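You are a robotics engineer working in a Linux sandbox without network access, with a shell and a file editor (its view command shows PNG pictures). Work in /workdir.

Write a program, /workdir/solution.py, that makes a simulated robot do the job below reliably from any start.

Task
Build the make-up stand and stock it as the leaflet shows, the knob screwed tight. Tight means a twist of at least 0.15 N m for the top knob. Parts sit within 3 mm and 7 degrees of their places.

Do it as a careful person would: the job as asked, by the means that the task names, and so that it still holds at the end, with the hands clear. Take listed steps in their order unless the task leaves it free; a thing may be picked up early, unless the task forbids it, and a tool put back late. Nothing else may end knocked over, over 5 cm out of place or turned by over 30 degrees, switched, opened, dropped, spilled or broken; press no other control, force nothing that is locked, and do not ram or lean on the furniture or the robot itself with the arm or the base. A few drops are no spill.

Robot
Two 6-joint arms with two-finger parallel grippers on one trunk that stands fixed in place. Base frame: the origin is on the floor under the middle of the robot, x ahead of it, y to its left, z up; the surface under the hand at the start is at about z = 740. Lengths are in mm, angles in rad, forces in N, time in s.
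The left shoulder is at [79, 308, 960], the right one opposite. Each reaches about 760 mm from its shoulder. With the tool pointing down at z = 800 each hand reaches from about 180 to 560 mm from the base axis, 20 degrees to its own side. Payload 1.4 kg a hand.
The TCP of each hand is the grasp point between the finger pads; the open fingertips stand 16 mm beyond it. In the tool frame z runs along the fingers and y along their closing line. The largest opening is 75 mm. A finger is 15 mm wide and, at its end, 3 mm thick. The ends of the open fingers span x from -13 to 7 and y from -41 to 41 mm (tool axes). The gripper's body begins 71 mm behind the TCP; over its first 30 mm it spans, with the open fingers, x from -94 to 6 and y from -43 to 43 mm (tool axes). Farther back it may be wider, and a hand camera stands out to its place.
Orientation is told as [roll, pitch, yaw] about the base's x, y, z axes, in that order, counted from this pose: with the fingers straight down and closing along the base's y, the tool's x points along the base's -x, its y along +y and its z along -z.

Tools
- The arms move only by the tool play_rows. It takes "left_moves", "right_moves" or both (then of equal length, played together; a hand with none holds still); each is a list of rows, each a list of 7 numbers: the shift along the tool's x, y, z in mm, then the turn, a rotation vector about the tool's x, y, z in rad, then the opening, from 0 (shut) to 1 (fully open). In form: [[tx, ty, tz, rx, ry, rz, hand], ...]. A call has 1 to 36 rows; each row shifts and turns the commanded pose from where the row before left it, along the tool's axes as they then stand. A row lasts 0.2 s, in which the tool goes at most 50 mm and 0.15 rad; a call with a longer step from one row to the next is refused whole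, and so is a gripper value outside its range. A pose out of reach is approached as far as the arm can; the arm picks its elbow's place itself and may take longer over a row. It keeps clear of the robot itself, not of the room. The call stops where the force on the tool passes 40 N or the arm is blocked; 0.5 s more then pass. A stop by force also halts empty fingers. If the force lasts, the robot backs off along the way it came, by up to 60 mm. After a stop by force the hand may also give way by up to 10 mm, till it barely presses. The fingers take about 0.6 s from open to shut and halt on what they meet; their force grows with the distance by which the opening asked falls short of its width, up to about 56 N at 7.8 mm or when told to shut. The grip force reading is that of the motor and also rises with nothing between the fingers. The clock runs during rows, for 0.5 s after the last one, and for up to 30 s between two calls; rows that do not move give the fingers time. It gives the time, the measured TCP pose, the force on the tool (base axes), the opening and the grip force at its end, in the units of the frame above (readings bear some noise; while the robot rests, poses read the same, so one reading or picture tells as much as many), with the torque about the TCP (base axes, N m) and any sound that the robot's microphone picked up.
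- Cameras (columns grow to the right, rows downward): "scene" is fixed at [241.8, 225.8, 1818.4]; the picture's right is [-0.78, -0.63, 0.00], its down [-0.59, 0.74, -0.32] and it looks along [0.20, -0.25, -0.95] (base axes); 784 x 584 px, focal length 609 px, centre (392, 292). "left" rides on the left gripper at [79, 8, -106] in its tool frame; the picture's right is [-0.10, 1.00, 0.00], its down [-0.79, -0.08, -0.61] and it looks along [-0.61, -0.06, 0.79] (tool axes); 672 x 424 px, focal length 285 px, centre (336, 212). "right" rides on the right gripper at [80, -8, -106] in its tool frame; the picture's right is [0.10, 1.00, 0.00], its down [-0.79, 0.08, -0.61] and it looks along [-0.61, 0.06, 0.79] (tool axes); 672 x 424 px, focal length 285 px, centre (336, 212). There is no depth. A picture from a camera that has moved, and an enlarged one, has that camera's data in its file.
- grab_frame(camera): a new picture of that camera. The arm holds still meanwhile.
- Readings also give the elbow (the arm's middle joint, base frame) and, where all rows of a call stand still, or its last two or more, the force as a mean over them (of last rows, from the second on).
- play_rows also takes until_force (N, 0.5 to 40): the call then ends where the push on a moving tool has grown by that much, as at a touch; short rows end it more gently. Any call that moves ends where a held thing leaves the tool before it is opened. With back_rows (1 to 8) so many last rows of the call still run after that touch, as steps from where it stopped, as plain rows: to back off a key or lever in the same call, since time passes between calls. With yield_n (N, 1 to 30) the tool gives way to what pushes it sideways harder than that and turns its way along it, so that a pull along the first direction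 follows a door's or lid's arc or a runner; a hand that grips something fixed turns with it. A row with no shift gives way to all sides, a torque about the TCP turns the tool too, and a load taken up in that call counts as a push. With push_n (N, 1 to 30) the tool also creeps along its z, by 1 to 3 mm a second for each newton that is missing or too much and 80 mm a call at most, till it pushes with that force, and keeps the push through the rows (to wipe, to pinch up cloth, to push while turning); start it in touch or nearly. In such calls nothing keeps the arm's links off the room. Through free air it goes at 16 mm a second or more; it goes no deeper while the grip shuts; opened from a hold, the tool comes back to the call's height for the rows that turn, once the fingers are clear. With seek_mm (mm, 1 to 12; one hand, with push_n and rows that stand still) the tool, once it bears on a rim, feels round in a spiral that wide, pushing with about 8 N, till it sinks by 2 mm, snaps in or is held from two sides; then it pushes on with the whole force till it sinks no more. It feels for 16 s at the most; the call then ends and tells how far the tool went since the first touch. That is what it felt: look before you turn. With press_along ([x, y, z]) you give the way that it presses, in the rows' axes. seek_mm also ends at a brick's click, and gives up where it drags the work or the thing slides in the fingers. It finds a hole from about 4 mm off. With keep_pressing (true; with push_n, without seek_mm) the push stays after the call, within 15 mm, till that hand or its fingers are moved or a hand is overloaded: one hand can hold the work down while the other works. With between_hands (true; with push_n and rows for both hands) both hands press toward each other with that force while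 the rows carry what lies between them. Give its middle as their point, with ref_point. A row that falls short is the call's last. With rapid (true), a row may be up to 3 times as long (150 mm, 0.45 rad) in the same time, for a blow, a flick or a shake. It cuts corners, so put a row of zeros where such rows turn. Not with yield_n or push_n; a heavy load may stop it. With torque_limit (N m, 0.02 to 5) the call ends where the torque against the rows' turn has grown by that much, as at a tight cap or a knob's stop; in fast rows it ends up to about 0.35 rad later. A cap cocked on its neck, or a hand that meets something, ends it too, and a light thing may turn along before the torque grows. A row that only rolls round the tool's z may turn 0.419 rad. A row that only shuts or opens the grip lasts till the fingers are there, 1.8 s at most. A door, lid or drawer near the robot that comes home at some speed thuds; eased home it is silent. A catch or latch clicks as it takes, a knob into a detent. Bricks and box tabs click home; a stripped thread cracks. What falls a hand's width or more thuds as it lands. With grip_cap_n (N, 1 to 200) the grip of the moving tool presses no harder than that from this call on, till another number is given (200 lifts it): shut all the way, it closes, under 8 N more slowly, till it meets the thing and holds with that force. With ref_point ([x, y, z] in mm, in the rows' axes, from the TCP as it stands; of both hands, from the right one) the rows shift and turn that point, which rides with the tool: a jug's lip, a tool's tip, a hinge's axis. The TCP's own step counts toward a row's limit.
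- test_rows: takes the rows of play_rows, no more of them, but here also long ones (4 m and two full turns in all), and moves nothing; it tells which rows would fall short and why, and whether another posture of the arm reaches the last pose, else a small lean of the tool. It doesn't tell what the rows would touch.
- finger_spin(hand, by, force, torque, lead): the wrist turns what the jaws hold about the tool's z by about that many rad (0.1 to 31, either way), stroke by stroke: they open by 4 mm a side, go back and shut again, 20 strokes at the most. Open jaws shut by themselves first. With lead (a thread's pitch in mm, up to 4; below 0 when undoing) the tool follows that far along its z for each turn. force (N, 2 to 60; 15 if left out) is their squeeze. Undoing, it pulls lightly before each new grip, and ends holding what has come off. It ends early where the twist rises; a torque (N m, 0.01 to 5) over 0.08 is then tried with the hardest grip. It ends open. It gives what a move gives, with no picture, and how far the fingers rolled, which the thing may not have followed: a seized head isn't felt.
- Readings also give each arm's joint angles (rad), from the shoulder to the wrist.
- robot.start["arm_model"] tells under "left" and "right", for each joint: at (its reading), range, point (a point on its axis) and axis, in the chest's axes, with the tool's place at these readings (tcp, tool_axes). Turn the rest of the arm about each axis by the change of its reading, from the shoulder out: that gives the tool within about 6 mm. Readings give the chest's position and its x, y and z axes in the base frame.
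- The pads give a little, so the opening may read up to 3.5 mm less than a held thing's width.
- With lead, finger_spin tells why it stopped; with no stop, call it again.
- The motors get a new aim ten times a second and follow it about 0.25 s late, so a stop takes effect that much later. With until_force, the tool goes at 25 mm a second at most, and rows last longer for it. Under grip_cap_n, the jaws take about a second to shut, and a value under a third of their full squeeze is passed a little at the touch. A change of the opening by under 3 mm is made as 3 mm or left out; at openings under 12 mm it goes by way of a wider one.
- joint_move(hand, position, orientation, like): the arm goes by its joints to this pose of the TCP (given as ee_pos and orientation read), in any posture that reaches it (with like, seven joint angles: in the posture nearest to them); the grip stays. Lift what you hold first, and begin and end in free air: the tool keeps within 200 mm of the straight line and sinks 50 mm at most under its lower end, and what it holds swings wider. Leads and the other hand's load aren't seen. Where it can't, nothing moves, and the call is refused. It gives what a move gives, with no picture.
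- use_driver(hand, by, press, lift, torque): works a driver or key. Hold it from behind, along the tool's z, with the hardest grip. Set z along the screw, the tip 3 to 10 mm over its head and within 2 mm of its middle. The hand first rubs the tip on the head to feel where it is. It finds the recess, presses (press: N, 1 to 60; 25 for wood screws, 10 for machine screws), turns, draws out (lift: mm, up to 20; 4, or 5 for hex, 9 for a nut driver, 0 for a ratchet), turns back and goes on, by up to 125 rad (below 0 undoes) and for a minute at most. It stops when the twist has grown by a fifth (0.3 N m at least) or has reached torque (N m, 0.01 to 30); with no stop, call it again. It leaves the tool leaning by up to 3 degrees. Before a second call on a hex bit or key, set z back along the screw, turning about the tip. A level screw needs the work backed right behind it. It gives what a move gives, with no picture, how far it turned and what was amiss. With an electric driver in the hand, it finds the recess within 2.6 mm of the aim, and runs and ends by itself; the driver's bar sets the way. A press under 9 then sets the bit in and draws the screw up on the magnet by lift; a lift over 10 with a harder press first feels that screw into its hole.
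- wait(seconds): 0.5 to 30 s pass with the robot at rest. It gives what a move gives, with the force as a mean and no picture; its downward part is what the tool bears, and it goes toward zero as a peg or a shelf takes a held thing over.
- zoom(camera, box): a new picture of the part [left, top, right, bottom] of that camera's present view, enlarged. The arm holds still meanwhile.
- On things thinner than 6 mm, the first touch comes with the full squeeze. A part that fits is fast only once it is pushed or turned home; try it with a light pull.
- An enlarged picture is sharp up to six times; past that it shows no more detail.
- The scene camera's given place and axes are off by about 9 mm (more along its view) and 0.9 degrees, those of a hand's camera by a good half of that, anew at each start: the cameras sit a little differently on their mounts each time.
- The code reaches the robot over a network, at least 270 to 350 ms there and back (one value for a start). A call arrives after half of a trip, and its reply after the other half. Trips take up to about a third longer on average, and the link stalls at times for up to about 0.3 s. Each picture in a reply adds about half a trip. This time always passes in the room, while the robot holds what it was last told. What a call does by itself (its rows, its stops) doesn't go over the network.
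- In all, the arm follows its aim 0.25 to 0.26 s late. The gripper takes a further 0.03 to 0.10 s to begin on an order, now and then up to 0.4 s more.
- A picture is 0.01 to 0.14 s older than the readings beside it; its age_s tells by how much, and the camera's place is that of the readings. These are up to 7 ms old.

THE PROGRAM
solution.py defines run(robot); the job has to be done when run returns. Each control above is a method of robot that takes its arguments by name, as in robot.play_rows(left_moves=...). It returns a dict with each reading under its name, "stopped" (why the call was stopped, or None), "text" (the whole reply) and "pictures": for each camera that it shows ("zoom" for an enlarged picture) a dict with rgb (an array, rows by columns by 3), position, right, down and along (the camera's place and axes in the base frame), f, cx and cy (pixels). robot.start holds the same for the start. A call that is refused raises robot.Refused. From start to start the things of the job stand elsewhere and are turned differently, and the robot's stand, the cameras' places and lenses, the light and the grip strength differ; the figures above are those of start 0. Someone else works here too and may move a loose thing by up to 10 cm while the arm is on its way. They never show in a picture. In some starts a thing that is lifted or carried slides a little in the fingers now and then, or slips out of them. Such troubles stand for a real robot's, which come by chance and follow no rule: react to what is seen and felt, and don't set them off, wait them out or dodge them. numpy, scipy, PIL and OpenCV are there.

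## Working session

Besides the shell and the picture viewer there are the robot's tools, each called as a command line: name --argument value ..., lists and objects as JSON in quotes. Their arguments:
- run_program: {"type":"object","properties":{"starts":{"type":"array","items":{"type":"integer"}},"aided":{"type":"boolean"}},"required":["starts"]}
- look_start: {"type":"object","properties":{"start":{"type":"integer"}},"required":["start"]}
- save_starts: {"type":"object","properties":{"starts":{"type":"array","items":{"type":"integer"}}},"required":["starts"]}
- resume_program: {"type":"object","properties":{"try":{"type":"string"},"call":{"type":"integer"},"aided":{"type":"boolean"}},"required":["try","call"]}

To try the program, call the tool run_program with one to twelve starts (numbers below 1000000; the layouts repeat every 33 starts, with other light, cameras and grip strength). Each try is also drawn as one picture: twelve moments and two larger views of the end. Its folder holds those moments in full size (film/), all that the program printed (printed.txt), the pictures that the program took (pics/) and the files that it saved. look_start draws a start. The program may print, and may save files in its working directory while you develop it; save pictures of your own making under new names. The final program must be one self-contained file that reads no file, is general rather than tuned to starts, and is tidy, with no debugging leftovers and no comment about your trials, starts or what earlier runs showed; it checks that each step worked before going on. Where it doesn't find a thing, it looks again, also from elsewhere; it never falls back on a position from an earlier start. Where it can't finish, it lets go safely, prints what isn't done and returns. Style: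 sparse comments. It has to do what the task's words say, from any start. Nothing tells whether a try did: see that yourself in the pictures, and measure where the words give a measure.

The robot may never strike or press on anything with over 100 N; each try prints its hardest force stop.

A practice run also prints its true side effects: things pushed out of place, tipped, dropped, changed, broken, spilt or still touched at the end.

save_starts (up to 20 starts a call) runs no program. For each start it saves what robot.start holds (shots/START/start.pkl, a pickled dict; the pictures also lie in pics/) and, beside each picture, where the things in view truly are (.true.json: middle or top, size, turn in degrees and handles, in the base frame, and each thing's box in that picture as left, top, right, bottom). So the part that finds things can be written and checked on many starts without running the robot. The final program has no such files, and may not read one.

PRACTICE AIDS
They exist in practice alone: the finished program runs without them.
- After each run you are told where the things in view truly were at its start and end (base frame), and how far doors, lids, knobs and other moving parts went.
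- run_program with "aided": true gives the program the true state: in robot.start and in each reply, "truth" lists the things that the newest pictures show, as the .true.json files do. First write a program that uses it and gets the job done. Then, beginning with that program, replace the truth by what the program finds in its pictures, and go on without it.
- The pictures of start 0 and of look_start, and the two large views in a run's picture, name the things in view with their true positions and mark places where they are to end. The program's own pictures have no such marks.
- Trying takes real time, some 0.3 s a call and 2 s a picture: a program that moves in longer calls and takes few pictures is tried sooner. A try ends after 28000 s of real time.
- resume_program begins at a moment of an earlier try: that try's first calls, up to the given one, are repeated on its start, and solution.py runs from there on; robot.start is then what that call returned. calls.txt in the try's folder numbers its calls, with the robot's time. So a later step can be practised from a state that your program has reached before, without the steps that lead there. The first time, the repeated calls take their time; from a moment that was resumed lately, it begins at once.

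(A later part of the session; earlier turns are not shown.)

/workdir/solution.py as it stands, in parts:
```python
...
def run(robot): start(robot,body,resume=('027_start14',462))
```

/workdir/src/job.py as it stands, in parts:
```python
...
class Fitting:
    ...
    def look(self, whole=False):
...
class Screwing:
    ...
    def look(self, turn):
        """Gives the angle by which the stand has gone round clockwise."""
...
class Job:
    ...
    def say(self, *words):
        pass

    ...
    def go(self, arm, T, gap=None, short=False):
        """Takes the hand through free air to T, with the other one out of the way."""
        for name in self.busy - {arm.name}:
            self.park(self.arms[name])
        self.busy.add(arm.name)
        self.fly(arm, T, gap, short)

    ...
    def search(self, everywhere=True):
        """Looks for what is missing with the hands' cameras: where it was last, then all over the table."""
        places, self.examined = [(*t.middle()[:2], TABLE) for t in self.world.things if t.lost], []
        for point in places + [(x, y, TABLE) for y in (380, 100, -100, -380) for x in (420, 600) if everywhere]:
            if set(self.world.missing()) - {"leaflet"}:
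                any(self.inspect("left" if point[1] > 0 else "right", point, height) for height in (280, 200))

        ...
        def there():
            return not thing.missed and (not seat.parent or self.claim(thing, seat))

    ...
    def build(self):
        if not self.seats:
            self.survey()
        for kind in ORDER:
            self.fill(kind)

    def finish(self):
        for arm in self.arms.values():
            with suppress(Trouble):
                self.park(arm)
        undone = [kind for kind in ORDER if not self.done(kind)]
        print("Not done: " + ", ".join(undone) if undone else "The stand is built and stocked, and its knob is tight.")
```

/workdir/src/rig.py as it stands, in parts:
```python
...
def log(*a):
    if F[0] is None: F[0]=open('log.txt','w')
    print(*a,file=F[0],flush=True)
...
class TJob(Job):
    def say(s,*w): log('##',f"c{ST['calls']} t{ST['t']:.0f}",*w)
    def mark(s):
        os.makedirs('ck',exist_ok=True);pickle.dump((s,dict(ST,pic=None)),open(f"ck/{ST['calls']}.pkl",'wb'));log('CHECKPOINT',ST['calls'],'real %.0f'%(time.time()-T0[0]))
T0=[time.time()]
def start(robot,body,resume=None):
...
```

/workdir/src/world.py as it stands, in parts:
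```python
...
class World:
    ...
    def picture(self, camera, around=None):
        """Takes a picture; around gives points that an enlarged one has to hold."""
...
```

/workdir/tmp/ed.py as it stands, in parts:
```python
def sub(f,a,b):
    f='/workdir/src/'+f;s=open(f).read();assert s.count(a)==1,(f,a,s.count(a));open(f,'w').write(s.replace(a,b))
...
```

```bash
cd /workdir && cat src/arm.py && sed -n 1,330p src/job.py
```

```text
from contextlib import suppress

from plan import *

WRIST_FRICTION = 0.7 * DEG


class Trouble(Exception):
    pass


class Arm:
    """Moves one arm by rows; poses given to it are where the fingers are truly to be."""

    def __init__(self, world, name):
        self.world, self.robot, self.name, self.hand = world, world.robot, name, world.hands[name]
        self.told, self.synced, self.grasp = self.hand.read, False, None
        self.gap, self.lead, self.push, self.twist = 75.0, np.zeros(6), 0.0, 0.0

    def pose(self):
        return self.hand.tool.pose()

    def reading(self, T):
        """What the joints read when the fingers truly stand at T."""
        joints = self.hand.joints
        q = solve(self.name, T @ inv(self.hand.tool.within(joints)[0]))[0]
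        return 2 * q - joints.true(q)

    def command(self, T):
        q = np.clip(self.reading(T) + self.lead, LOW + 0.005, HIGH - 0.005)
        q[2] = max(q[2], CRANK + 0.06)
        return forward(self.name, q)[-1]

    def lag(self):
        return solve(self.name, self.told)[0] - self.hand.joints.q

    def trim(self, share=1.0):
        """Makes up from now on for what the joints lag behind their command."""
        if self.push > 13:
            raise Trouble("something is in the way")
        self.lead = self.lead + share * (np.clip(self.lag(), -0.07, 0.07) - self.lead)

    def sync(self):
        """After a stop the commanded pose is known only roughly; this sets it anew."""
        if not self.synced or self.gap and np.abs(self.lag()).max() > 2.2 * DEG:
            T = self.command(self.pose())
            yaw, pitch, roll = Rot.from_matrix(T[:3, :3] @ DOWN).as_euler("ZYX")
            like = np.insert(self.hand.joints.q, 2, 0).tolist()
            try:
                self.world.note(self.robot.joint_move(hand=self.name, position=T[:3, 3].tolist(), orientation=[roll, pitch, yaw], like=like))
                self.told, self.synced = T, True
            except self.robot.Refused:
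                pass

    def play(self, steps):
        for k in range(0, len(steps), 36):
            rows = np.c_[steps[k:k + 36], np.full(len(steps[k:k + 36]), self.gap / 75)]
            try:
                reply = self.robot.play_rows(**{self.name + "_moves": rows.tolist()})
            except self.robot.Refused as refusal:
                raise Trouble(str(refusal))
            self.world.note(reply)
            self.push, self.twist = reply[self.name + "_ft_force"][2], reply[self.name + "_ft_torque"][2]
            for row in rows:
                self.told = nudge(self.told, row[:6])
            halted = reply["stopped"] or "would meet" in reply["text"] and "the robot is in its own way"
            if halted or "out of reach" in reply["text"]:
                self.told, self.synced = self.hand.read, False
            if halted:
                raise Trouble(halted)

    def slide(self, *targets, pace=10.0, still=0):
        """Goes straight from target to target, by at most pace mm a row."""
        poses = [self.told]
        for T in targets:
            A, B = poses[-1], self.command(T)
            n = int(travel(np.array([A, B]))[0] / pace) + 1
            poses += list(nudge(A, np.outer(np.arange(1, n + 1) / n, offset(A, B))))
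        poses = np.array(poses + poses[-1:] * still)
        self.play(offset(poses[:-1], poses[1:]))

    def withdraw(self, T, pace):
        """Goes back the way it came; the wrist sticks most, so it gets a head start."""
        self.lead[3] = WRIST_FRICTION * np.clip((self.reading(T)[3] - self.hand.joints.q[3]) / (2 * DEG), -1, 1)
        self.slide(self.pose(), T, pace=pace)

    def follow(self, way, clear):
        """Goes through postures, slowly where there is little room and toward the end."""
        steps = travel(forward(self.name, way)[-1]) + 1e-6
        left = np.cumsum(steps[::-1])[::-1]
        ticks = np.r_[0, np.cumsum(steps / np.clip(np.minimum(clear[1:] + 6, 14 + left / 3), 10, 42))]
        at = np.linspace(0, ticks[-1], int(ticks[-1]) + 2)[1:]
        self.slide(*forward(self.name, np.array([np.interp(at, ticks, q) for q in way.T]).T)[-1], pace=47, still=1)

    def grip(self, gap):
        self.gap = float(np.clip(gap, 0, 75))
        self.play(np.zeros((1, 6)))
from arm import *

ORDER = ["large tier", "panel", "jar", "small tier", "knob", "varnish", "lipstick"]
TOLERANCE = {"jar": 1.5, "varnish": 1.4, "lipstick": 1.0, "knob": 1.1, "panel": 1.3}
NUDGED = np.array([0.6, 0.6, 0, 0, 0, 0.006])
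SLIP = np.array([0.8, 0.2, 0.8, 0.008, 0.03, 0.008])
KNOB_GAP = 52


class DeadEnd(Trouble):
    pass


class Fitting:
    """Brings a held thing down into a seat, and watches both with the hand's camera."""

    def __init__(self, job, arm, thing, seat, rest):
        self.job, self.world, self.arm, self.thing, self.seat, self.rest = job, job.world, arm, thing, seat, rest
        self.bias = TIPPED if seat.tipped else pose()

    def aim(self, height, x=0.0, y=0.0, turn=0.0):
        return self.seat.pose() @ pose(rz(turn), (x, y, height)) @ self.bias @ self.rest @ inv(self.thing.T)

    def miss(self):
        return offset(self.seat.pose(), self.thing.pose() @ inv(self.bias @ self.rest))

    def height(self):
        return self.miss()[2]

    def off_line(self):
        """Sideways miss, tilt and, where it matters, the turn, in mm."""
        x, shape = self.miss(), self.thing.shape
        return max(norm(x[:2]), abs(x[5]) * 35 if shape.period else 0, norm(x[3:5]) * 25)

    def look(self, whole=False):
        thing, parent = self.thing, self.seat.parent
        if not self.job.holds(self.arm):
            raise Trouble("it slipped out")
        around = np.vstack([apply(thing.pose(), thing.shape.skin * 1.15), apply(self.seat.pose(), CUBE * (40, 40, 12))])
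        view = self.world.picture(self.arm.name, None if whole else around)
        near = [t for t in self.world.things if parent and t.rides(parent.root()) and t.shape.bounds[0] > 60]
        seen = self.world.look(view, None if whole else [thing] + near)
        self.job.say("look", thing in seen, any(t in seen for t in near), self.miss()[:3], np.degrees(self.miss()[3:]))
        return any(t in seen for t in near)

    def look_again(self):
        """After a touch both may have moved a little."""
        self.thing.loosen(SLIP, inv(self.thing.T))
        if self.seat.parent:
            self.seat.parent.root().loosen(NUDGED)
        self.look()

    def line_up(self, top):
        """The joints stick, so each correction is made by coming down anew."""
        for k, more in enumerate((0, 0, 0, 0.1, 0.2, 0.4, 0.7, 1.2)):
            tolerance = more + (TOLERANCE.get(self.thing.kind, 0.8) if self.seat.parent else 4)
            self.arm.trim(1.0 if k < 2 else 0.55)
            self.arm.slide(self.aim(top + 14), self.aim(top + 5), pace=5, still=2)
            if self.off_line() < tolerance + 0.7 or k == 1:
                self.look()
                if self.off_line() < tolerance and self.height() > top + 1:
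                    return

    def sink(self, height, lag, free):
        """Goes down till the thing is below a height; False if it is held up."""
        for extra in (3, 6.5):
            self.arm.slide(self.aim(height - lag - extra), pace=3, still=1)
            self.look_again()
            if self.height() < height:
                return True
            if self.arm.push > free + 4:
                break
        return False

    def stir(self, height):
        """Feels about for the opening in widening circles."""
        a = np.linspace(0, 5 * np.pi, 26)
        turn = 3 * DEG * np.sin(1.7 * a) * bool(self.thing.shape.period)
        self.arm.slide(*(self.aim(height, r * np.cos(b), r * np.sin(b), t) for r, b, t in zip(1.5 + a / 5, a, turn)),
                       self.aim(height), pace=14)

    def tap(self, top, past, lag):
        """Feels for a panel's slot. Its outer corner is lowest, so the height tells which end is held up."""
        shift = np.zeros(2)
        for across in (0, 1, -1, 0):
            height, before = min(self.height(), top) - lag, shift.copy()
            shift[0] += (-2.5 if self.height() > top - 2.5 else 3.5) if self.seat.tipped else -self.miss()[0] / 2
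            shift[1] += across * (1 - self.seat.tipped / 2) - 0.8 * self.miss()[1]
            self.arm.slide(self.aim(height + 2.5, *before), self.aim(height + 2.5, *shift), self.aim(height - 4.5, *shift), pace=2.5, still=1)
            self.job.say("feel", shift, self.miss()[:3])
            if self.height() < past + 1:
                return

    def enter(self, top):
        for attempt in range(5):
            self.line_up(top)
            lag, free, past = np.clip(self.height() - top - 5, -3, 3), self.arm.push, max(top - 5 - 3.5 * self.seat.tipped, 2)
            if self.sink(past, lag, free):
                return
            self.job.say("blocked")
            if attempt or self.thing.shape.period:
                if self.thing.kind == "panel":
                    self.tap(top, past, lag)
                else:
                    self.stir(top - 4 - lag)
                self.look_again()
                if self.height() < past + 2.5 and self.sink(past, lag, free):
                    return
            self.arm.slide(self.aim(top + 14), self.aim(top + 7), pace=5, still=1)
        raise Trouble("it does not go in")

    def thread(self):
        """Sets the knob on its stud and turns it till the thread has it."""
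        for attempt in range(4):
            self.line_up(self.seat.mouth)
            low = 6 - np.clip(self.height() - self.seat.mouth - 5, -3, 3)
            self.arm.slide(self.aim(low + 1), pace=3, still=1)
            if attempt:
                self.stir(low + 1)
            self.arm.slide(*(self.aim(low, turn=a) for a in FIRST_TURN), pace=14, still=1)
            self.look_again()
            if self.height() < 9.7:
                return
            self.job.say("blocked")
            self.arm.slide(*(self.aim(low + 3, turn=a) for a in FIRST_TURN[::-1]), self.aim(low + 3), pace=14)
            self.arm.slide(self.aim(self.seat.mouth + 14), self.aim(self.seat.mouth + 7), pace=5, still=1)
        raise Trouble("it does not go on")

    def lower(self):
        """A tier held by its rim jams when it tips toward the hand, so it is tipped slightly away."""
        free, step, jams = self.arm.push, 10, 0
        reach = (self.rest @ inv(self.thing.T))[:3, 3] * (1, 1, 0)
        self.bias = pose(expm(np.cross(reach, UP) / 86 * 0.8 * DEG * (norm(reach) > 60)))
        while self.height() > 13:
            height = max(self.height() - step, 7)
            self.arm.slide(self.aim(height), pace=3)
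            step = 16
            if self.height() > 50 or self.arm.push > free + 3:
                self.look_again()
            if self.height() > min(height + 6, height + step - 2) or self.arm.push > free + 6:
                step, jams = 8, jams + 1
                self.job.say("jam")
                if jams > 5:
                    raise Trouble("it sticks")
                for _ in range(2):
                    self.arm.slide(self.aim(self.height() + 3), pace=3, still=1)
                    self.look_again()
        self.bias = pose()
        for height in (-1.5, -4):
            if self.height() > 1 and self.arm.push < free + 5:
                self.arm.slide(self.aim(height), pace=3, still=1)
        if self.height() > 3:
            self.look_again()
        if self.height() > 6:
            raise Trouble("it does not go down")


class Screwing:
    """Turns the knob in strokes. It is tight when it drags the whole stand round, which takes about 0.3 N m."""

    def __init__(self, job):
        self.job, self.world = job, job.world
        self.knob, self.tier, self.base = (job.world.one(kind) for kind in ("knob", "small tier", "base"))
        choices = [(job.plan.sweep(self.knob, name, grasp), name, grasp) for name in SIDE for grasp in GRASPS["knob"]]
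        self.angles, name, self.grasp = max(choices, key=lambda c: min(len(c[0]), 37) + 4 * c[2].merit - 99 * (len(c[0]) < 8))
        if len(self.angles) < 8:
            raise Trouble("no hand can turn the knob")
        self.arm, self.pace = job.arms[name], 42 + 6 * max(self.grasp.merit, -3)

    def height(self):
        return self.knob.within(self.base)[0][2, 3] - 120

    def aim(self, angle, down=0.0):
        return pose(rz(angle), apply(self.base.pose(), (120 + self.height() - down) * UP)) @ self.grasp.T

    def look(self, turn):
        """Gives the angle by which the stand has gone round clockwise."""
        before = heading(self.base.pose())
        self.base.loosen((1.5, 1.5, 0, 0, 0, turn))
        self.knob.loosen((0.1, 0.1, 0.6, 0, 0, 0))
        self.world.look(self.world.picture(self.arm.name, apply(self.tier.pose(), CUBE * (70, 70, 30) + 30 * UP)), [self.tier, self.knob])
        self.job.say("knob h %.2f" % self.height(), self.base.pose()[:2, 3], "%.1f" % np.degrees(heading(self.base.pose())), "twist", self.arm.twist)
        return wrap(before - heading(self.base.pose()), QUARTER)

    def stroke(self):
        """Near the end it goes in short parts. True if the stand came along."""
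        arm, angles, dragged = self.arm, self.angles, 0.0
        arm.trim(0.4)
        arm.slide(self.aim(angles[0]), still=1)
        arm.grip(0)
        if not 24 < arm.hand.gap < 32:
            raise Trouble("the grip on the knob is amiss")
        if self.height() > 2.6:
            arm.slide(*(self.aim(a, 1) for a in angles[::2]), pace=self.pace)
            return False
        for part in np.array_split(angles, len(angles) // 5):
            arm.slide(*(self.aim(a, 1.5) for a in part), pace=self.pace)
            if arm.twist > 0.17 or dragged > 4 * DEG:
                dragged += self.look(0.2)
            if dragged > 14 * DEG or arm.twist > 0.65 and self.height() < 1.6:
                return True
        return False

    def run(self):
        arm, job, heights = self.arm, self.job, []
        job.go(arm, backed(self.aim(self.angles[0]), SHORT_BACK), KNOB_GAP)
        self.world.look(self.world.picture(arm.name))
        arm.trim()
        arm.slide(self.aim(self.angles[0]), pace=8, still=2)
        self.look(0.01)
        while len(heights) < 16 or self.height() < heights[-16] - 0.8:
            job.mark()
            heights.append(self.height())
            if self.knob.missed > 1:
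                self.world.lose(self.knob)
                raise Trouble("the knob is gone")
            tight = self.stroke()
            arm.grip(KNOB_GAP)
            if not tight:
                arm.slide(*(self.aim(a) for a in self.angles[::-2]), pace=self.pace + 5, still=2)
                tight = abs(self.look(0.25)) > 20 * DEG
            if tight:
                arm.withdraw(backed(arm.pose(), SHORT_BACK), 9)
                arm.synced = False
                self.look(0.05)
                if self.height() < 3:
                    return
                break
        raise Trouble("the knob does not go down")


class Job:
    def __init__(self, robot):
        self.world = World(robot)
        self.plan = Planner(self.world)
        self.arms = {name: Arm(self.world, name) for name in SIDE}
        self.rests = {name: self.resting_places(name) for name in SIDE}
        self.busy, self.seats, self.examined, self.tight = set(SIDE), {}, [], False

    def say(self, *words):
        pass

    def mark(self):
        pass

    def resting_places(self, name):
        """Poses beside the table, first those that hide least of it from the fixed camera."""
        eye, s = self.world.eyes["scene"].pose()[:3, 3], SIDE[name]
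        rays = np.mgrid[300:760:50, -500:501:50, 770:771].reshape(3, -1).T - eye
        rays /= norm(rays)[:, None]

        def hidden(T):
            pts, radii = link_balls(forward(name, solve(name, T)[0]))
            along = rays @ (pts - eye).T
            return (((pts - eye) ** 2).sum(1) - along ** 2 < (radii + 10) ** 2).any(1).sum()

        return sorted((pose(tool_axes(s * a, 0), shoulder(name) + rz(s * a) @ (r, 0, 30))
                       for r in (230, 280) for a in np.array([45, 65, 85, 105]) * DEG if r * np.sin(a) < 265), key=hidden)

    def held(self, arm):
        return [t for t in self.world.things if t.rides(arm.hand.tool)]

    def holds(self, arm):
        return bool(self.held(arm)) and arm.hand.gap > max(arm.grasp.width - 12, 1.5)

    def load(self, arm):
        return np.vstack([np.zeros((0, 3))] + [apply(t.within(arm.hand.tool)[0], t.shape.skin) for t in self.held(arm)])

    def go(self, arm, T, gap=None, short=False):
        """Takes the hand through free air to T, with the other one out of the way."""
        for name in self.busy - {arm.name}:
            self.park(self.arms[name])
        self.busy.add(arm.name)
        self.fly(arm, T, gap, short)

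    def fly(self, arm, T, gap=None, short=False):
        """With short, it stops before the way gets narrow."""
        arm.sync()
        held, load = self.held(arm), self.load(arm)
        widest = round(max(arm.hand.gap, gap or 0))
        goal, margin = solve(arm.name, T)
        way = self.plan.route(arm.name, solve(arm.name, arm.pose())[0], goal, widest, held, load) if margin > -0.06 else None
        if way is None:
            raise Trouble("no free way")
        clear = self.plan.room(arm.name, way, widest, held, load)
        end = max(np.flatnonzero(clear > 14), default=0) + 1 if short else len(way)
        arm.lead = np.zeros(6)
        arm.gap = arm.gap if gap is None else float(np.clip(gap, 0, 75))
        if end > 1:
            arm.follow(way[:end], clear[:end])

    def park(self, arm):
        if arm.name in self.busy:
            self.fly(arm, self.rests[arm.name][0])
            self.busy.discard(arm.name)

    def overlook(self, name, point, height, gap=12, side=0.0):
        """Brings the hand's camera this high above a point, to look at it from behind or from a side; False if it can't."""
        arm, out = self.arms[name], rz(side) @ (point - shoulder(name)) * (1, 1, 0)
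        for lean in np.array([15, 28, 40, 50]) * DEG:
            T = pose(tool_axes(np.arctan2(out[1], out[0]), lean))
            eye = point + height * (UP - np.tan(lean + 0.38) * out / norm(out))
            T[:3, 3] = eye - (T @ arm.hand.eye.T)[:3, 3]
            q, margin = solve(name, T)
            if margin > 0.1 and self.plan.room(name, q[None], gap)[0] > 35:
                self.go(arm, T, gap)
                return True
        return False

    def inspect(self, name, point, height):
        """Looks at a part of the table for whatever is missing."""
        world = self.world
        if not self.overlook(name, np.asarray(point, float), height):
            return False
        view = world.picture(name)
        world.look(view)
        dropped = [t for t in world.things if t.lost and t.kind in STAINS]
        world.discover([(view, (230, -620), (830, 620))], [k for k in COUNTS if k in ("large tier", "small tier") or k not in [t.kind for t in dropped]])
        for thing, places in [(t, world.clues(view, t, np.r_[t.middle()[:2], TABLE + 15])) for t in dropped if t.lost]:
            for place in places[:2]:
                if thing.lost and all(norm(place - p) > 40 for kind, p in self.examined if kind == thing.kind):
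                    self.examined.append((thing.kind, place))
                    self.examine(thing, place)
        return True

    def examine(self, thing, place):
        """Looks closely from several sides to tell how a lost thing lies."""
        world, sights, best = self.world, [], []
        for name in sorted(SIDE, key=lambda name: -SIDE[name] * place[1]):
            for side in (0, 0.8, -0.8):
```

```bash
cd /workdir && sed -n 331,640p src/job.py
```

```text
                if len(sights) < 3 and any(self.overlook(name, place, height, 75, side) for height in (190, 250)):
                    world.look(world.picture(name))
                    view = world.picture(name, place + CUBE * (thing.size() + 12))
                    for spot in world.clues(view, thing, place)[:1]:
                        sights.insert(0, (view, view.eye.pose()))
                        poses = [T for _, T in best[:5]] + world.guesses(view, thing, spot)
                        best = sorted((world.agreement(thing, T, sights) for T in poses), key=lambda b: -b[0])
                        self.say("examine", *("%.2f/%.0f" % (s, np.degrees(tilt(T))) for s, T in best[:8]))
                    if not best or best[0][0] < 0.2:
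                        return
                    place = apply(best[0][1], STAINS[thing.kind][1] * UP)
        if best and best[0][0] > 0.42:
            world.settle(view, thing, inv(view.eye.pose()) @ best[0][1], 0.03)
            self.say("found", thing.kind, thing.middle(), np.degrees(tilt(thing.pose())))
            any(self.claim(thing, seat) for seat in self.free_seats(thing.kind) + self.plan.stops(thing) if seat.parent)

    def claim(self, thing, seat):
        """Notes it if a thing sits in this seat."""
        up = np.clip(offset(seat.pose(), thing.pose())[2], 0, 8) if thing.kind == "knob" else 0
        goals = raised(seat.T, up) @ turns(thing.shape)
        x = offset(seat.parent.pose() @ goals, thing.pose())
        k = norm(x[:, 3:]).argmin()
        if not (norm(x[k, :2]) < 4 and abs(x[k, 2]) < 2.5 and norm(x[k, 3:5]) < 0.1 and abs(x[k, 5]) < 0.15):
            return False
        thing.attach(seat.parent)
        thing.constrain(seat.parent, goals[k], (0.5, 0.5, 0.4 + up / 2, 0.01, 0.01, 0.03 if thing.shape.period else 8))
        thing.seat = seat if seat in self.seats[thing.kind] else None
        return True

    def glance(self, arm, thing):
        around = apply(thing.pose(), thing.shape.skin * 1.2) + np.resize(CUBE, (100, 3)) * 12
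        return self.world.look(self.world.picture(arm.name, around), [thing])

    def scan(self):
        for arm in self.arms.values():
            self.park(arm)
        self.world.scan_table()

    def search(self, everywhere=True):
        """Looks for what is missing with the hands' cameras: where it was last, then all over the table."""
        places, self.examined = [(*t.middle()[:2], TABLE) for t in self.world.things if t.lost], []
        for point in places + [(x, y, TABLE) for y in (380, 100, -100, -380) for x in (420, 600) if everywhere]:
            if set(self.world.missing()) - {"leaflet"}:
                any(self.inspect("left" if point[1] > 0 else "right", point, height) for height in (280, 200))

    def survey(self):
        """Finds the things; each arm then looks at some of them, which tells how it truly stands."""
        world = self.world
        self.scan()
        for name, kind in (("right", "small tier"), ("left", "large tier")):
            for kind, y, height in ((kind, 220 * SIDE[name], 300), ("base", 0, 190)):
                known = world.all(kind)
                if self.inspect(name, known[0].middle() if known else (520, y, TABLE), height) and kind == "base" and world.all(kind):
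                    self.glance(self.arms[name], world.one(kind))
        self.search()
        if not all(world.all(kind) for kind in ("base", "large tier", "small tier", "rack")):
            raise Trouble("parts of the stand are not to be found")
        self.plan.mark_ground()
        self.seats = {kind: seats(world, kind) for kind in ORDER}

    def take(self, move):
        world, arm, thing, grasp = self.world, self.arms[move.hand], move.thing, move.grasp
        hold, gap = inv(thing.pose()) @ move.pick, grasp.width + 2 * grasp.spare

        def aim(back):
            return backed(thing.pose() @ hold, back)

        self.go(arm, aim(BACK), gap)
        seen = world.look(world.picture(arm.name))
        self.say("seen", thing in seen, offset(move.pick, aim(0))[:3])
        if thing.missed and not self.glance(arm, thing) and thing.root() not in seen:
            world.lose(thing.root())
            raise Trouble("it is gone")
        if thing.missed > 2:
            world.lose(thing)
            raise Trouble("it is gone")
        if norm(offset(move.pick, aim(0)) * (1, 1, 1, 90, 90, 90 if thing.shape.period else 0)) > 15 \
                or self.plan.hand_room(aim(np.array([0, 14, 30.0])), gap, [thing]).min() < 0:
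            return False
        arm.trim()
        arm.slide(aim(30), pace=8, still=1)
        self.glance(arm, thing)
        if norm(arm.pose()[:3, 3] - aim(30)[:3, 3]) > 15:
            raise Trouble("it has moved")
        arm.trim()
        arm.slide(aim(0), pace=8, still=1)
        for _ in range(3):
            miss = offset(aim(0), arm.pose())
            self.say("at grasp", miss[:3], np.degrees(miss[3:]))
            if norm(miss * (0.8, 1.3, 0.8, 40, 20, 30 if thing.shape.period else 0)) < 2.4:
                break
            arm.trim(0.8)
            arm.slide(aim(11), aim(0), pace=6, still=2)
        before = offset(hold, inv(thing.pose()) @ arm.pose())
        if norm(before[:3]) > 7:
            raise Trouble("the fingers are held up")
        arm.grip(0)
        self.say("gap", arm.hand.gap, "of", grasp.width)
        if not max(grasp.width - 4, 1.5) < arm.hand.gap < grasp.width + 3:
            arm.grip(gap)
            raise Trouble("the grip is amiss")
        thing.reset(arm.hand.tool, inv(nudge(hold, before * (1, 0, 1, 0, 1, 0))), np.zeros(6))
        thing.loosen((1.2, 0.5, 1.2, 0.02, 0.025, 0.02), inv(thing.T))
        thing.seat, arm.grasp = None, grasp._replace(T=hold)
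        arm.withdraw(raised(arm.pose(), LIFT), 7)
        if thing.kind != "base":
            self.glance(arm, thing)
        return True

    def put(self, arm, thing, seat):
        grasp = arm.grasp._replace(T=inv(thing.T))
        score = self.plan.places(thing, arm.name, grasp, seat)[1]
        if score.max() == -np.inf:
            score = self.plan.places(thing, arm.name, arm.grasp, seat)[1]
        if score.max() == -np.inf:
            raise Trouble("there is no room for the hand")
        fittings = [Fitting(self, arm, thing, seat, seat.rest @ turn) for turn in turns(thing.shape)]
        on_post = [f for f in fittings if "tier" in thing.kind and seat.parent and f.off_line() < 8 and f.height() < seat.mouth]
        fitting = on_post[0] if on_post else fittings[score.argmax()]
        if not on_post:
            self.bring(fitting)
        try:
            self.fit(fitting)
        except Trouble:
            if self.holds(arm):
                arm.lead = np.zeros(6)
                arm.slide(raised(arm.pose(), max(seat.mouth + 2 * HOVER - fitting.height(), HOVER)), pace=4)
            raise
        self.let_go(arm, thing, seat)
        self.say("put", fitting.miss()[:3], np.degrees(fitting.miss()[3:]))
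        self.confirm(arm, thing, seat)

    def confirm(self, arm, thing, seat):
        """Checks that a thing is where it was put; in doubt, from other sides."""
        def there():
            return not thing.missed and (not seat.parent or self.claim(thing, seat))

        for side in (None, 0.8, -0.8, 0.0):
            if there():
                return
            if side is None or self.overlook(arm.name, thing.middle(), 200, 75, side):
                thing.loosen((1, 1, 1, 0.01, 0.01, 0.01))
                view = self.world.picture(arm.name, thing.root().middle() + CUBE * (thing.root().size() + 15))
                self.world.look(view, [t for t in self.world.things if t.rides(thing.root())])
                self.say("confirm", offset(seat.pose(), thing.pose())[:3])
        if thing.missed:
            self.world.lose(thing)
        elif not there():
            thing.attach(None)

    def bring(self, fitting):
        arm, thing, height = fitting.arm, fitting.thing, fitting.seat.mouth + HOVER
        if "tier" in thing.kind and fitting.seat.parent:
            self.peek(arm, fitting)
        self.go(arm, fitting.aim(height), short=True)
        thing.loosen(SLIP, inv(thing.T))
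        fitting.look(whole=True)
        if norm(fitting.miss()[:3] - height * UP) > 12:
            self.go(arm, fitting.aim(height))

    def fit(self, fitting):
        kind, seat = fitting.thing.kind, fitting.seat
        if not seat.parent:
            fitting.line_up(0)
        elif kind == "knob":
            return fitting.thread()
        else:
            for top in (seat.mouth, seat.mouth - 15) if "tier" in kind else (seat.mouth,):
                if fitting.height() > top - 12:
                    fitting.enter(top)
        fitting.lower()

    def peek(self, arm, fitting):
        """A tier will hide the stand, so the camera first looks past its rim."""
        tier, base, best = fitting.thing, fitting.seat.parent, []
        hover = fitting.aim(fitting.seat.mouth + HOVER + 15)
        shown = base if tier.kind == "large tier" else self.world.one("large tier")
        for T in pose(None, rz(np.arange(12) * np.pi / 6) @ (115, 0, 0)) @ hover:
            (q, margin), V = solve(arm.name, T), inv(T @ arm.hand.eye.T)
            if margin > 0.05 and self.plan.room(arm.name, q[None], round(arm.hand.gap), [tier], self.load(arm))[0] > 20:
                edges = seen_edges(self.world.lenses[arm.name], shown.shape, V @ shown.pose(), [(tier.shape, V @ T @ tier.T, 3)])
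                best.append((len(edges) - norm(T[:3, 3] - arm.pose()[:3, 3]) / 5, T))
        if best:
            self.go(arm, max(best, key=lambda b: b[0])[1])
            fitting.look(whole=True)

    def let_go(self, arm, thing, seat):
        thing.attach(seat.parent)
        arm.grip(self.plan.opening(arm.pose(), thing, arm.grasp))
        arm.withdraw(backed(arm.pose(), BACK), 9)
        thing.loosen((1, 1, 1.2, 0.02, 0.02, 0.02))
        if seat.parent:
            thing.root().loosen(2 * NUDGED)
        else:
            self.world.ground(thing)
        self.world.look(self.world.picture(arm.name), [t for t in self.world.things if t.rides(thing.root())])

    def shift_stand(self, arm, base, seat):
        """Carries the stand by its post, just clear of the table."""
        start = raised(base.pose(), TABLE - base.pose()[2, 3])
        steps = glide(pose(rz(heading(start)), start[:3, 3]), seat.T, 8) @ inv(base.T)
        arm.trim()
        arm.slide(*raised(steps, 12), pace=12, still=1)
        arm.trim()
        arm.slide(raised(steps[-1], -1), pace=4)
        arm.lead = np.zeros(6)
        arm.slide(arm.pose(), pace=5, still=1)
        self.let_go(arm, base, seat)

    def set_down(self, arm):
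        """Frees the hand: at a clear place if it can, else right where it is."""
        thing = self.held(arm)[0].root()
        stops = [] if thing.kind == "base" else self.plan.stops(thing) + self.plan.beds(thing) * (thing.kind in RESCUES)
        for stop in sorted(stops, key=lambda s: 20 * tilt(s.rest) - self.plan.places(thing, arm.name, arm.grasp, s)[1].max())[:2]:
            with suppress(Trouble):
                if self.holds(arm):
                    self.put(arm, thing, stop)
        if self.holds(arm):
            free = arm.push
            while apply(thing.pose(), thing.shape.skin)[:, 2].min() > TABLE + 1 and arm.push < free + 6 and self.holds(arm):
                arm.slide(raised(arm.pose(), -4), pace=4, still=1)
            self.let_go(arm, thing, Seat(None, thing.pose(), 0))

    def recover(self):
        """Gets the hands free and clear after a mishap, and looks what has become of the things."""
        for arm in (self.arms[name] for name in sorted(self.busy)):
            with suppress(Trouble):
                if self.holds(arm):
                    self.set_down(arm)
            with suppress(Trouble):
                for thing in self.held(arm)[:1]:
                    self.world.lose(thing.root())
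                gap = round(min(arm.hand.gap + 8, 75))
                if self.plan.hand_room(arm.pose()[None], gap, ())[0] < 15:
                    arm.grip(gap)
                    arm.withdraw(backed(arm.pose(), 40), 8)
                self.world.look(self.world.picture(arm.name))
        with suppress(Trouble):
            self.search(False)
        with suppress(Trouble):
            self.scan()

    def step(self, kind):
        """Makes one move toward getting the things of a kind into their seats."""
        world = self.world
        world.watch_table()
        if any(t.missed > 1 and t.parent is None for t in world.things):
            self.scan()
        things = [t for t in world.all(kind) if t.seat is None and not t.lost]
        if not things or any(t.lost for t in world.things):
            self.search()
            things = [t for t in world.all(kind) if t.seat is None and not t.lost]
        move = things and self.plan.next_move(things, self.free_seats(kind))
        if not move:
            raise DeadEnd("it is out of reach" if things else "it is not to be found")
        self.say("MOVE", move.thing.kind, move.thing.pose()[:2, 3], move.hand, "lean %.0f" % np.degrees(np.pi - tilt(move.grasp.T)),
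                 "score %.0f" % move.score, "to", move.seat.pose()[:3, 3])
        self.plan.failed.append(move)
        if self.take(move):
            (self.shift_stand if move.thing.kind == "base" else self.put)(self.arms[move.hand], move.thing, move.seat)
        self.plan.failed.pop()

    def free_seats(self, kind):
        return [s for s in self.seats[kind] if all(t.seat is not s for t in self.world.things)]

    def done(self, kind):
        return bool(self.seats) and not self.free_seats(kind) and (self.tight or kind != "knob")

    def fill(self, kind):
        troubles = 0
        for _ in range(14 + 4 * len(self.seats[kind])):
            if self.done(kind):
                return
            self.mark()
            try:
                if self.free_seats(kind):
                    self.step(kind)
                else:
                    Screwing(self).run()
                    self.tight = True
            except Trouble as trouble:
                self.say("TROUBLE", trouble)
                self.recover()
                troubles += 3 if isinstance(trouble, DeadEnd) else 1
                if troubles > 7:
                    raise Trouble(f"{kind}: {trouble}")
        if not self.done(kind):
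            raise Trouble(f"{kind}: it does not stay in its seat")

    def build(self):
        if not self.seats:
            self.survey()
        for kind in ORDER:
            self.fill(kind)

    def finish(self):
        for arm in self.arms.values():
            with suppress(Trouble):
                self.park(arm)
        undone = [kind for kind in ORDER if not self.done(kind)]
        print("Not done: " + ", ".join(undone) if undone else "The stand is built and stocked, and its knob is tight.")
```

```bash
cd /workdir && cat tmp/ed.py && cat > tmp/build.py <<'EOF'
"""Joins src/*.py into one self-contained file."""
import ast,re,sys
SRC='/workdir/src/'
out=sys.argv[1] if len(sys.argv)>1 else '/workdir/solution.py'
HEAD='''"""Builds the make-up stand, screws its knob tight and stocks it."""
from collections import namedtuple
from contextlib import suppress
from copy import copy
from functools import cached_property, lru_cache
from itertools import permutations

import cv2
import numpy as np
from scipy.spatial.transform import Rotation as Rot
'''
TITLES={'kin':'Poses and the arms\' kinematics','vis':'Fitting shapes to pictures','shapes':'The things and the gripper',
        'world':'Keeping track of everything','plan':'Grasps and ways','arm':'Moving an arm','job':'The job'}
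TAIL='''def run(robot):
    job = Job(robot)
    try:
        job.build()
    except Exception as trouble:
        print("Gave up:", trouble)
        job.free_hands()
    job.finish()
'''
DEBUG=('say','mark','trace')
def strip(text):
    tree=ast.parse(text);lines=text.split('\n');drop=set()
    for n in ast.walk(tree):
        kill=False
        if isinstance(n,(ast.Import,ast.ImportFrom)): kill=True
        if isinstance(n,ast.FunctionDef) and n.name in DEBUG:
            kill=True;drop.add(n.end_lineno)
        if isinstance(n,ast.Expr) and isinstance(n.value,ast.Call) and isinstance(n.value.func,ast.Attribute) and n.value.func.attr in DEBUG: kill=True
        if kill: drop|=set(range(n.lineno-1,n.end_lineno))
    return '\n'.join(l for i,l in enumerate(lines) if i not in drop).strip('\n')
parts=[HEAD.rstrip('\n')]
for m,t in TITLES.items():
    parts.append('# ---- '+t+' ----\n\n'+strip(open(SRC+m+'.py').read()))
parts.append(TAIL)
text='\n\n\n'.join(parts)
tree=ast.parse(text)
open(out,'w').write(text)
names=[n.name for n in ast.walk(tree) if isinstance(n,(ast.FunctionDef,ast.ClassDef))]+[t.id for n in tree.body if isinstance(n,ast.Assign) for t in n.targets if isinstance(t,ast.Name)]
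for n in sorted(set(names)):
    if not n.startswith('__') and n!='run' and len(re.findall(r'\b'+n+r'\b',text))<2: print('unused',n)
top=[n.name for n in tree.body if isinstance(n,(ast.FunctionDef,ast.ClassDef))]+[t.id for n in tree.body if isinstance(n,ast.Assign) for t in n.targets if isinstance(t,ast.Name)]
print('dups',[n for n in set(top) if top.count(n)>1])
L=text.split('\n');print(len(L),'lines; long:',[i+1 for i,l in enumerate(L) if len(l)>135])
EOF
cp tmp/fake.py /tmp/fake_view.py; cat tmp/fake.py; which pyflakes flake8 pylint; python -c "import pyflakes" 
```

```text
def sub(f,a,b):
    f='/workdir/src/'+f;s=open(f).read();assert s.count(a)==1,(f,a,s.count(a));open(f,'w').write(s.replace(a,b))
def cut(f,a,b,new):
    f='/workdir/src/'+f;s=open(f).read();assert s.count(a)==1,(f,a,s.count(a));i=s.index(a);k=s.index(b,i);open(f,'w').write(s[:i]+new+s[k:])
import sys;sys.path.insert(0,'/workdir/src');sys.path.insert(0,'/workdir')
import os;os.makedirs('/workdir/tmp/fk',exist_ok=True);os.chdir('/workdir/tmp/fk')
from kin import *
import pickle,cv2,solution
class Fake:
    class Refused(Exception): pass
    def __init__(s,n):
        s.start=pickle.load(open(f'/workdir/shots/{n}/start.pkl','rb'));s.r={k:v for k,v in s.start.items() if k!='pictures'};s.r.update(stopped=None,text='')
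        s.T={h:read_pose(s.start,h) for h in SIDE}
    def play_rows(s,**kw):
        for h in SIDE:
            for row in kw.get(h+'_moves',[]):
                assert norm(row[:3])<=50 and norm(row[3:6])<=.15,row
                s.T[h]=nudge(s.T[h],row[:6]);s.r[h+'_finger_gap']=row[6]*75
            s.r[h+'_ee_pos']=s.T[h][:3,3].tolist();s.r[h+'_orientation']=Rot.from_matrix(s.T[h][:3,:3]@DOWN).as_euler('ZYX')[::-1].tolist()
        return dict(s.r)
    def joint_move(s,**kw): return dict(s.r)
    def grab_frame(s,camera): return {'pictures':{camera:s.start['pictures'][camera]}}
    def zoom(s,camera,box):
        p=dict(s.start['pictures'][camera]);H,W=p['rgb'].shape[:2];l,t,r,b=box;k=W/(r-l)
        p['rgb']=cv2.resize(p['rgb'][t:b,l:r],None,fx=k,fy=k);p['f']*=k;p['cx']=(p['cx']-l)*k;p['cy']=(p['cy']-t)*k
        return {'pictures':{'zoom':p}}
solution.run(Fake(int(sys.argv[1])))which: no pyflakes in (/usr/local/sbin:/usr/local/bin:/usr/sbin:/usr/bin:/sbin:/bin)
which: no flake8 in (/usr/local/sbin:/usr/local/bin:/usr/sbin:/usr/bin:/sbin:/bin)
which: no pylint in (/usr/local/sbin:/usr/local/bin:/usr/sbin:/usr/bin:/sbin:/bin)
Traceback (most recent call last):
  File "<string>", line 1, in <module>
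    import pyflakes
ModuleNotFoundError: No module named 'pyflakes'
```

```bash
cd /workdir && cat > tmp/e1.py <<'EOF'
from ed import *
sub('job.py','''        for side in (None, 0.8, -0.8, 0.0):
            if there():''','''        for side in (None, 0.8, -0.8, 0.0) if seat.parent else (None,):
            if there():''')
sub('job.py','''                self.go(arm, T, gap)
                return True
        return False''','''                with suppress(Trouble):
                    self.go(arm, T, gap)
                    return True
        return False''')
sub('job.py','''    def recover(self):
        """Gets the hands free and clear after a mishap, and looks what has become of the things."""
        for arm''','''    def free_hands(self):
        for arm''')
sub('job.py','''                self.world.look(self.world.picture(arm.name))
        with suppress(Trouble):
            self.search(False)''','''                self.world.look(self.world.picture(arm.name))

    def recover(self):
        """Gets the hands free and clear after a mishap, and looks what has become of the things."""
        self.free_hands()
        with suppress(Trouble):
            self.search(False)''')
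sub('job.py','''            except Trouble as trouble:
                self.say("TROUBLE", trouble)''','''            except Exception as trouble:
                self.say("TROUBLE", trouble)''')
sub('rig.py','''    def say(s,*w): log('##',f"c{ST['calls']} t{ST['t']:.0f}",*w)''','''    def say(s,*w):
        log('##',f"c{ST['calls']} t{ST['t']:.0f}",*w)
        if w[0]=='TROUBLE' and not isinstance(w[1],Trouble): log('BUG',traceback.format_exc());print('BUG',w[1])''')
EOF
PYTHONPATH=/workdir/tmp python tmp/e1.py && python tmp/build.py tmp/sol.py && cat > tmp/stub.py <<'EOF'
import sys;sys.path.insert(0,'/workdir/src')
from rig import *
def body(j):
    j.build();j.finish()
def run(robot): start(robot,body)
EOF
cp tmp/stub.py solution.py; nproc
```

```text
dups []
2394 lines; long: [564, 1123, 1186, 1272, 1537, 1571, 1597, 1607, 1660, 1723, 1860, 1948, 2078]
2
```

run_program --starts '[16,15,18,47]'

```text
start 16: the program ran to its end; ended at 1128 s after 598 calls; force stops 0; side effects: none; picture: runs/032_start16/film.png
truly, at the start (base frame, mm): large tier middle [489.0, 310.0, 750.0], turned 166.0 degrees; small tier middle [464.0, -72.0, 753.0], turned -106.0 degrees; divider panel middle [415.0, 475.0, 786.0], turned -78.0 degrees; night cream jar middle [304.0, 465.0, 759.0], turned 35.0 degrees; nail varnish bottle middle [321.0, 168.0, 774.0], turned 167.0 degrees; navy lipstick middle [335.0, -300.0, 776.0], turned 9.0 degrees; divider panel middle [452.0, 483.0, 786.0], turned -78.0 degrees; night cream jar middle [337.0, 342.0, 759.0], turned 51.0 degrees; nail varnish bottle middle [300.0, -124.0, 774.0], turned -67.0 degrees; navy lipstick middle [277.0, -74.0, 776.0], turned -6.0 degrees; divider panel middle [489.0, 491.0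, 786.0], turned -78.0 degrees; nail varnish bottle middle [313.0, -249.0, 774.0], turned 24.0 degrees; navy lipstick middle [409.0, -192.0, 776.0], turned -38.0 degrees; divider panel middle [526.0, 499.0, 786.0], turned -78.0 degrees; night cream jar middle [256.0, 299.0, 759.0], turned 30.0 degrees; nail varnish bottle middle [441.0, -344.0, 774.0], turned -125.0 degrees
truly, at the end (base frame, mm): large tier middle [436.0, 102.0, 764.0], turned 169.0 degrees; small tier middle [436.0, 103.0, 847.0], turned -101.0 degrees; divider panel middle [446.0, 149.0, 796.0], turned -101.0 degrees; nail varnish bottle middle [384.0, 113.0, 872.0], turned -179.0 degrees; navy lipstick middle [393.0, 73.0, 874.0], turned 30.0 degrees; divider panel middle [427.0, 55.0, 796.0], turned 78.0 degrees; night cream jar middle [390.0, 72.0, 777.0], turned -107.0 degrees; nail varnish bottle middle [445.0, 155.0, 872.0], turned -24.0 degrees; navy lipstick middle [480.0, 133.0, 874.0], turned 64.0 degrees; divider panel middle [483.0, 93.0, 796.0], turned 168.0 degrees; nail varnish bottle middle [489.0, 93.0, 872.0], turned 61.0 degrees; navy lipstick middle [467.0, 60.0, 874.0], turned -10.0 degrees; divider panel middle [389.0, 111.0, 796.0], turned 168.0 degrees; night cream jar middle [467.0, 54.0, 777.0], turned 30.0 degrees; nail varnish bottle middle [427.0, 50.0, 872.0], turned -82.0 degrees; navy lipstick middle [406.0, 147.0, 874.0], turned 52.0 degrees
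The stand is built and stocked, and its knob is tight.
missing [] seated 19 real 1915 598 212

start 15: the program ran to its end; ended at 1402 s after 717 calls; force stops 0; side effects: none; picture: runs/032_start15/film.png
truly, at the start (base frame, mm): large tier middle [613.0, 278.0, 750.0], turned -90.0 degrees; small tier middle [679.0, -161.0, 753.0], turned -94.0 degrees; divider panel middle [501.0, 448.0, 786.0], turned -89.0 degrees; night cream jar middle [345.0, 361.0, 759.0], turned -17.0 degrees; nail varnish bottle middle [496.0, -13.0, 774.0], turned -72.0 degrees; navy lipstick middle [382.0, -159.0, 776.0], turned -101.0 degrees; divider panel middle [538.0, 449.0, 786.0], turned -89.0 degrees; night cream jar middle [495.0, 560.0, 759.0], turned -59.0 degrees; nail varnish bottle middle [446.0, 230.0, 774.0], turned 35.0 degrees; navy lipstick middle [526.0, -149.0, 776.0], turned 179.0 degrees; divider panel middle [576.0, 450.0, 786.0], turned -89.0 degrees; night cream jar middle [375.0, 481.0, 759.0], turned -43.0 degrees; nail varnish bottle middle [410.0, -85.0, 774.0], turned -11.0 degrees; navy lipstick middle [654.0, 110.0, 776.0], turned -155.0 degrees; divider panel middle [614.0, 450.0, 786.0], turned -89.0 degrees; night cream jar middle [320.0, 133.0, 759.0], turned -88.0 degrees
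truly, at the end (base frame, mm): large tier middle [424.0, 102.0, 764.0], turned -125.0 degrees; small tier middle [424.0, 103.0, 847.0], turned -124.0 degrees; divider panel middle [396.0, 63.0, 796.0], turned 55.0 degrees; night cream jar middle [478.0, 112.0, 777.0], turned -19.0 degrees; nail varnish bottle middle [394.0, 59.0, 872.0], turned -52.0 degrees; navy lipstick middle [435.0, 51.0, 874.0], turned -96.0 degrees; night cream jar middle [414.0, 157.0, 777.0], turned -175.0 degrees; nail varnish bottle middle [380.0, 133.0, 872.0], turned 0.0 degrees; navy lipstick middle [372.0, 93.0, 874.0], turned -146.0 degrees; divider panel middle [385.0, 130.0, 796.0], turned 145.0 degrees; night cream jar middle [370.0, 93.0, 777.0], turned -61.0 degrees; nail varnish bottle middle [468.0, 74.0, 872.0], turned -10.0 degrees; navy lipstick middle [476.0, 113.0, 874.0], turned -155.0 degrees; divider panel middle [452.0, 141.0, 796.0], turned 55.0 degrees; nail varnish bottle middle [454.0, 147.0, 872.0], turned 141.0 degrees; navy lipstick middle [414.0, 156.0, 874.0], turned 173.0 degrees
The stand is built and stocked, and its knob is tight.
missing [] seated 19 real 2354 717 252

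start 18: the program ran to its end; ended at 1534 s after 827 calls; force stops 0; side effects: none; picture: runs/032_start18/film.png
truly, at the start (base frame, mm): large tier middle [615.0, 321.0, 750.0], turned -90.0 degrees; small tier middle [621.0, -65.0, 753.0], turned -100.0 degrees; divider panel middle [472.0, 499.0, 786.0], turned -81.0 degrees; night cream jar middle [481.0, 359.0, 759.0], turned -126.0 degrees; nail varnish bottle middle [430.0, -21.0, 774.0], turned -49.0 degrees; navy lipstick middle [418.0, -153.0, 776.0], turned -155.0 degrees; divider panel middle [509.0, 505.0, 786.0], turned -81.0 degrees; night cream jar middle [443.0, 263.0, 759.0], turned -119.0 degrees; nail varnish bottle middle [680.0, 62.0, 774.0], turned -2.0 degrees; navy lipstick middle [475.0, -132.0, 776.0], turned 71.0 degrees; divider panel middle [547.0, 511.0, 786.0], turned -81.0 degrees; night cream jar middle [382.0, 338.0, 759.0], turned 54.0 degrees; nail varnish bottle middle [382.0, 107.0, 774.0], turned 33.0 degrees; navy lipstick middle [494.0, -258.0, 776.0], turned 77.0 degrees; divider panel middle [584.0, 517.0, 786.0], turned -81.0 degrees; night cream jar middle [406.0, 188.0, 759.0], turned 120.0 degrees
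truly, at the end (base frame, mm): large tier middle [522.0, 99.0, 764.0], turned 39.0 degrees; small tier middle [522.0, 99.0, 847.0], turned -51.0 degrees; divider panel middle [552.0, 62.0, 796.0], turned -51.0 degrees; night cream jar middle [517.0, 44.0, 777.0], turned -33.0 degrees; nail varnish bottle middle [480.0, 66.0, 872.0], turned -45.0 degrees; navy lipstick middle [575.0, 93.0, 874.0], turned -136.0 degrees; divider panel middle [484.0, 68.0, 796.0], turned -140.0 degrees; night cream jar middle [466.0, 104.0, 777.0], turned -113.0 degrees; nail varnish bottle middle [555.0, 57.0, 872.0], turned 32.0 degrees; navy lipstick middle [528.0, 153.0, 874.0], turned 120.0 degrees; divider panel middle [492.0, 136.0, 796.0], turned -51.0 degrees; night cream jar middle [527.0, 155.0, 777.0], turned -16.0 degrees; nail varnish bottle middle [563.0, 133.0, 872.0], turned 73.0 degrees; navy lipstick middle [517.0, 46.0, 874.0], turned 114.0 degrees; nail varnish bottle middle [488.0, 141.0, 872.0], turned 4.0 degrees; navy lipstick middle [470.0, 105.0, 874.0], turned -73.0 degrees
The stand is built and stocked, and its knob is tight.
missing [] seated 19 real 2595 827 283

start 47: the program ran to its end; ended at 1262 s after 634 calls; force stops 0; side effects: none; picture: runs/032_start47/film.png
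truly, at the start (base frame, mm): large tier middle [564.0, 234.0, 750.0], turned 170.0 degrees; small tier middle [523.0, -115.0, 753.0], turned 179.0 degrees; divider panel middle [375.0, 411.0, 786.0], turned -99.0 degrees; night cream jar middle [628.0, 386.0, 759.0], turned -177.0 degrees; nail varnish bottle middle [660.0, 36.0, 774.0], turned 90.0 degrees; navy lipstick middle [437.0, -312.0, 776.0], turned 9.0 degrees; divider panel middle [412.0, 405.0, 786.0], turned -99.0 degrees; night cream jar middle [376.0, 305.0, 759.0], turned 17.0 degrees; nail varnish bottle middle [387.0, -202.0, 774.0], turned -58.0 degrees; navy lipstick middle [332.0, -222.0, 776.0], turned 14.0 degrees; divider panel middle [450.0, 399.0, 786.0], turned -99.0 degrees; night cream jar middle [387.0, 80.0, 759.0], turned 97.0 degrees; nail varnish bottle middle [483.0, -289.0, 774.0], turned -32.0 degrees; navy lipstick middle [411.0, -153.0, 776.0], turned -46.0 degrees; divider panel middle [487.0, 393.0, 786.0], turned -99.0 degrees; night cream jar middle [384.0, -59.0, 759.0], turned 157.0 degrees
truly, at the end (base frame, mm): large tier middle [476.0, 59.0, 764.0], turned -16.0 degrees; small tier middle [476.0, 59.0, 847.0], turned 164.0 degrees; nail varnish bottle middle [528.0, 43.0, 872.0], turned 121.0 degrees; navy lipstick middle [501.0, 12.0, 874.0], turned 44.0 degrees; divider panel middle [463.0, 13.0, 796.0], turned -106.0 degrees; night cream jar middle [449.0, 106.0, 777.0], turned 136.0 degrees; nail varnish bottle middle [461.0, 8.0, 872.0], turned -45.0 degrees; navy lipstick middle [523.0, 85.0, 874.0], turned 54.0 degrees; divider panel middle [490.0, 104.0, 796.0], turned -106.0 degrees; night cream jar middle [428.0, 32.0, 777.0], turned 89.0 degrees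; nail varnish bottle middle [425.0, 74.0, 872.0], turned -2.0 degrees; navy lipstick middle [452.0, 106.0, 874.0], turned -24.0 degrees; divider panel middle [431.0, 72.0, 796.0], turned -16.0 degrees; night cream jar middle [524.0, 86.0, 777.0], turned -31.0 degrees; nail varnish bottle middle [492.0, 110.0, 872.0], turned 0.0 degrees; navy lipstick middle [429.0, 35.0, 874.0], turned 112.0 degrees
The stand is built and stocked, and its knob is tight.
missing [] seated 19 real 2129 634 227
```

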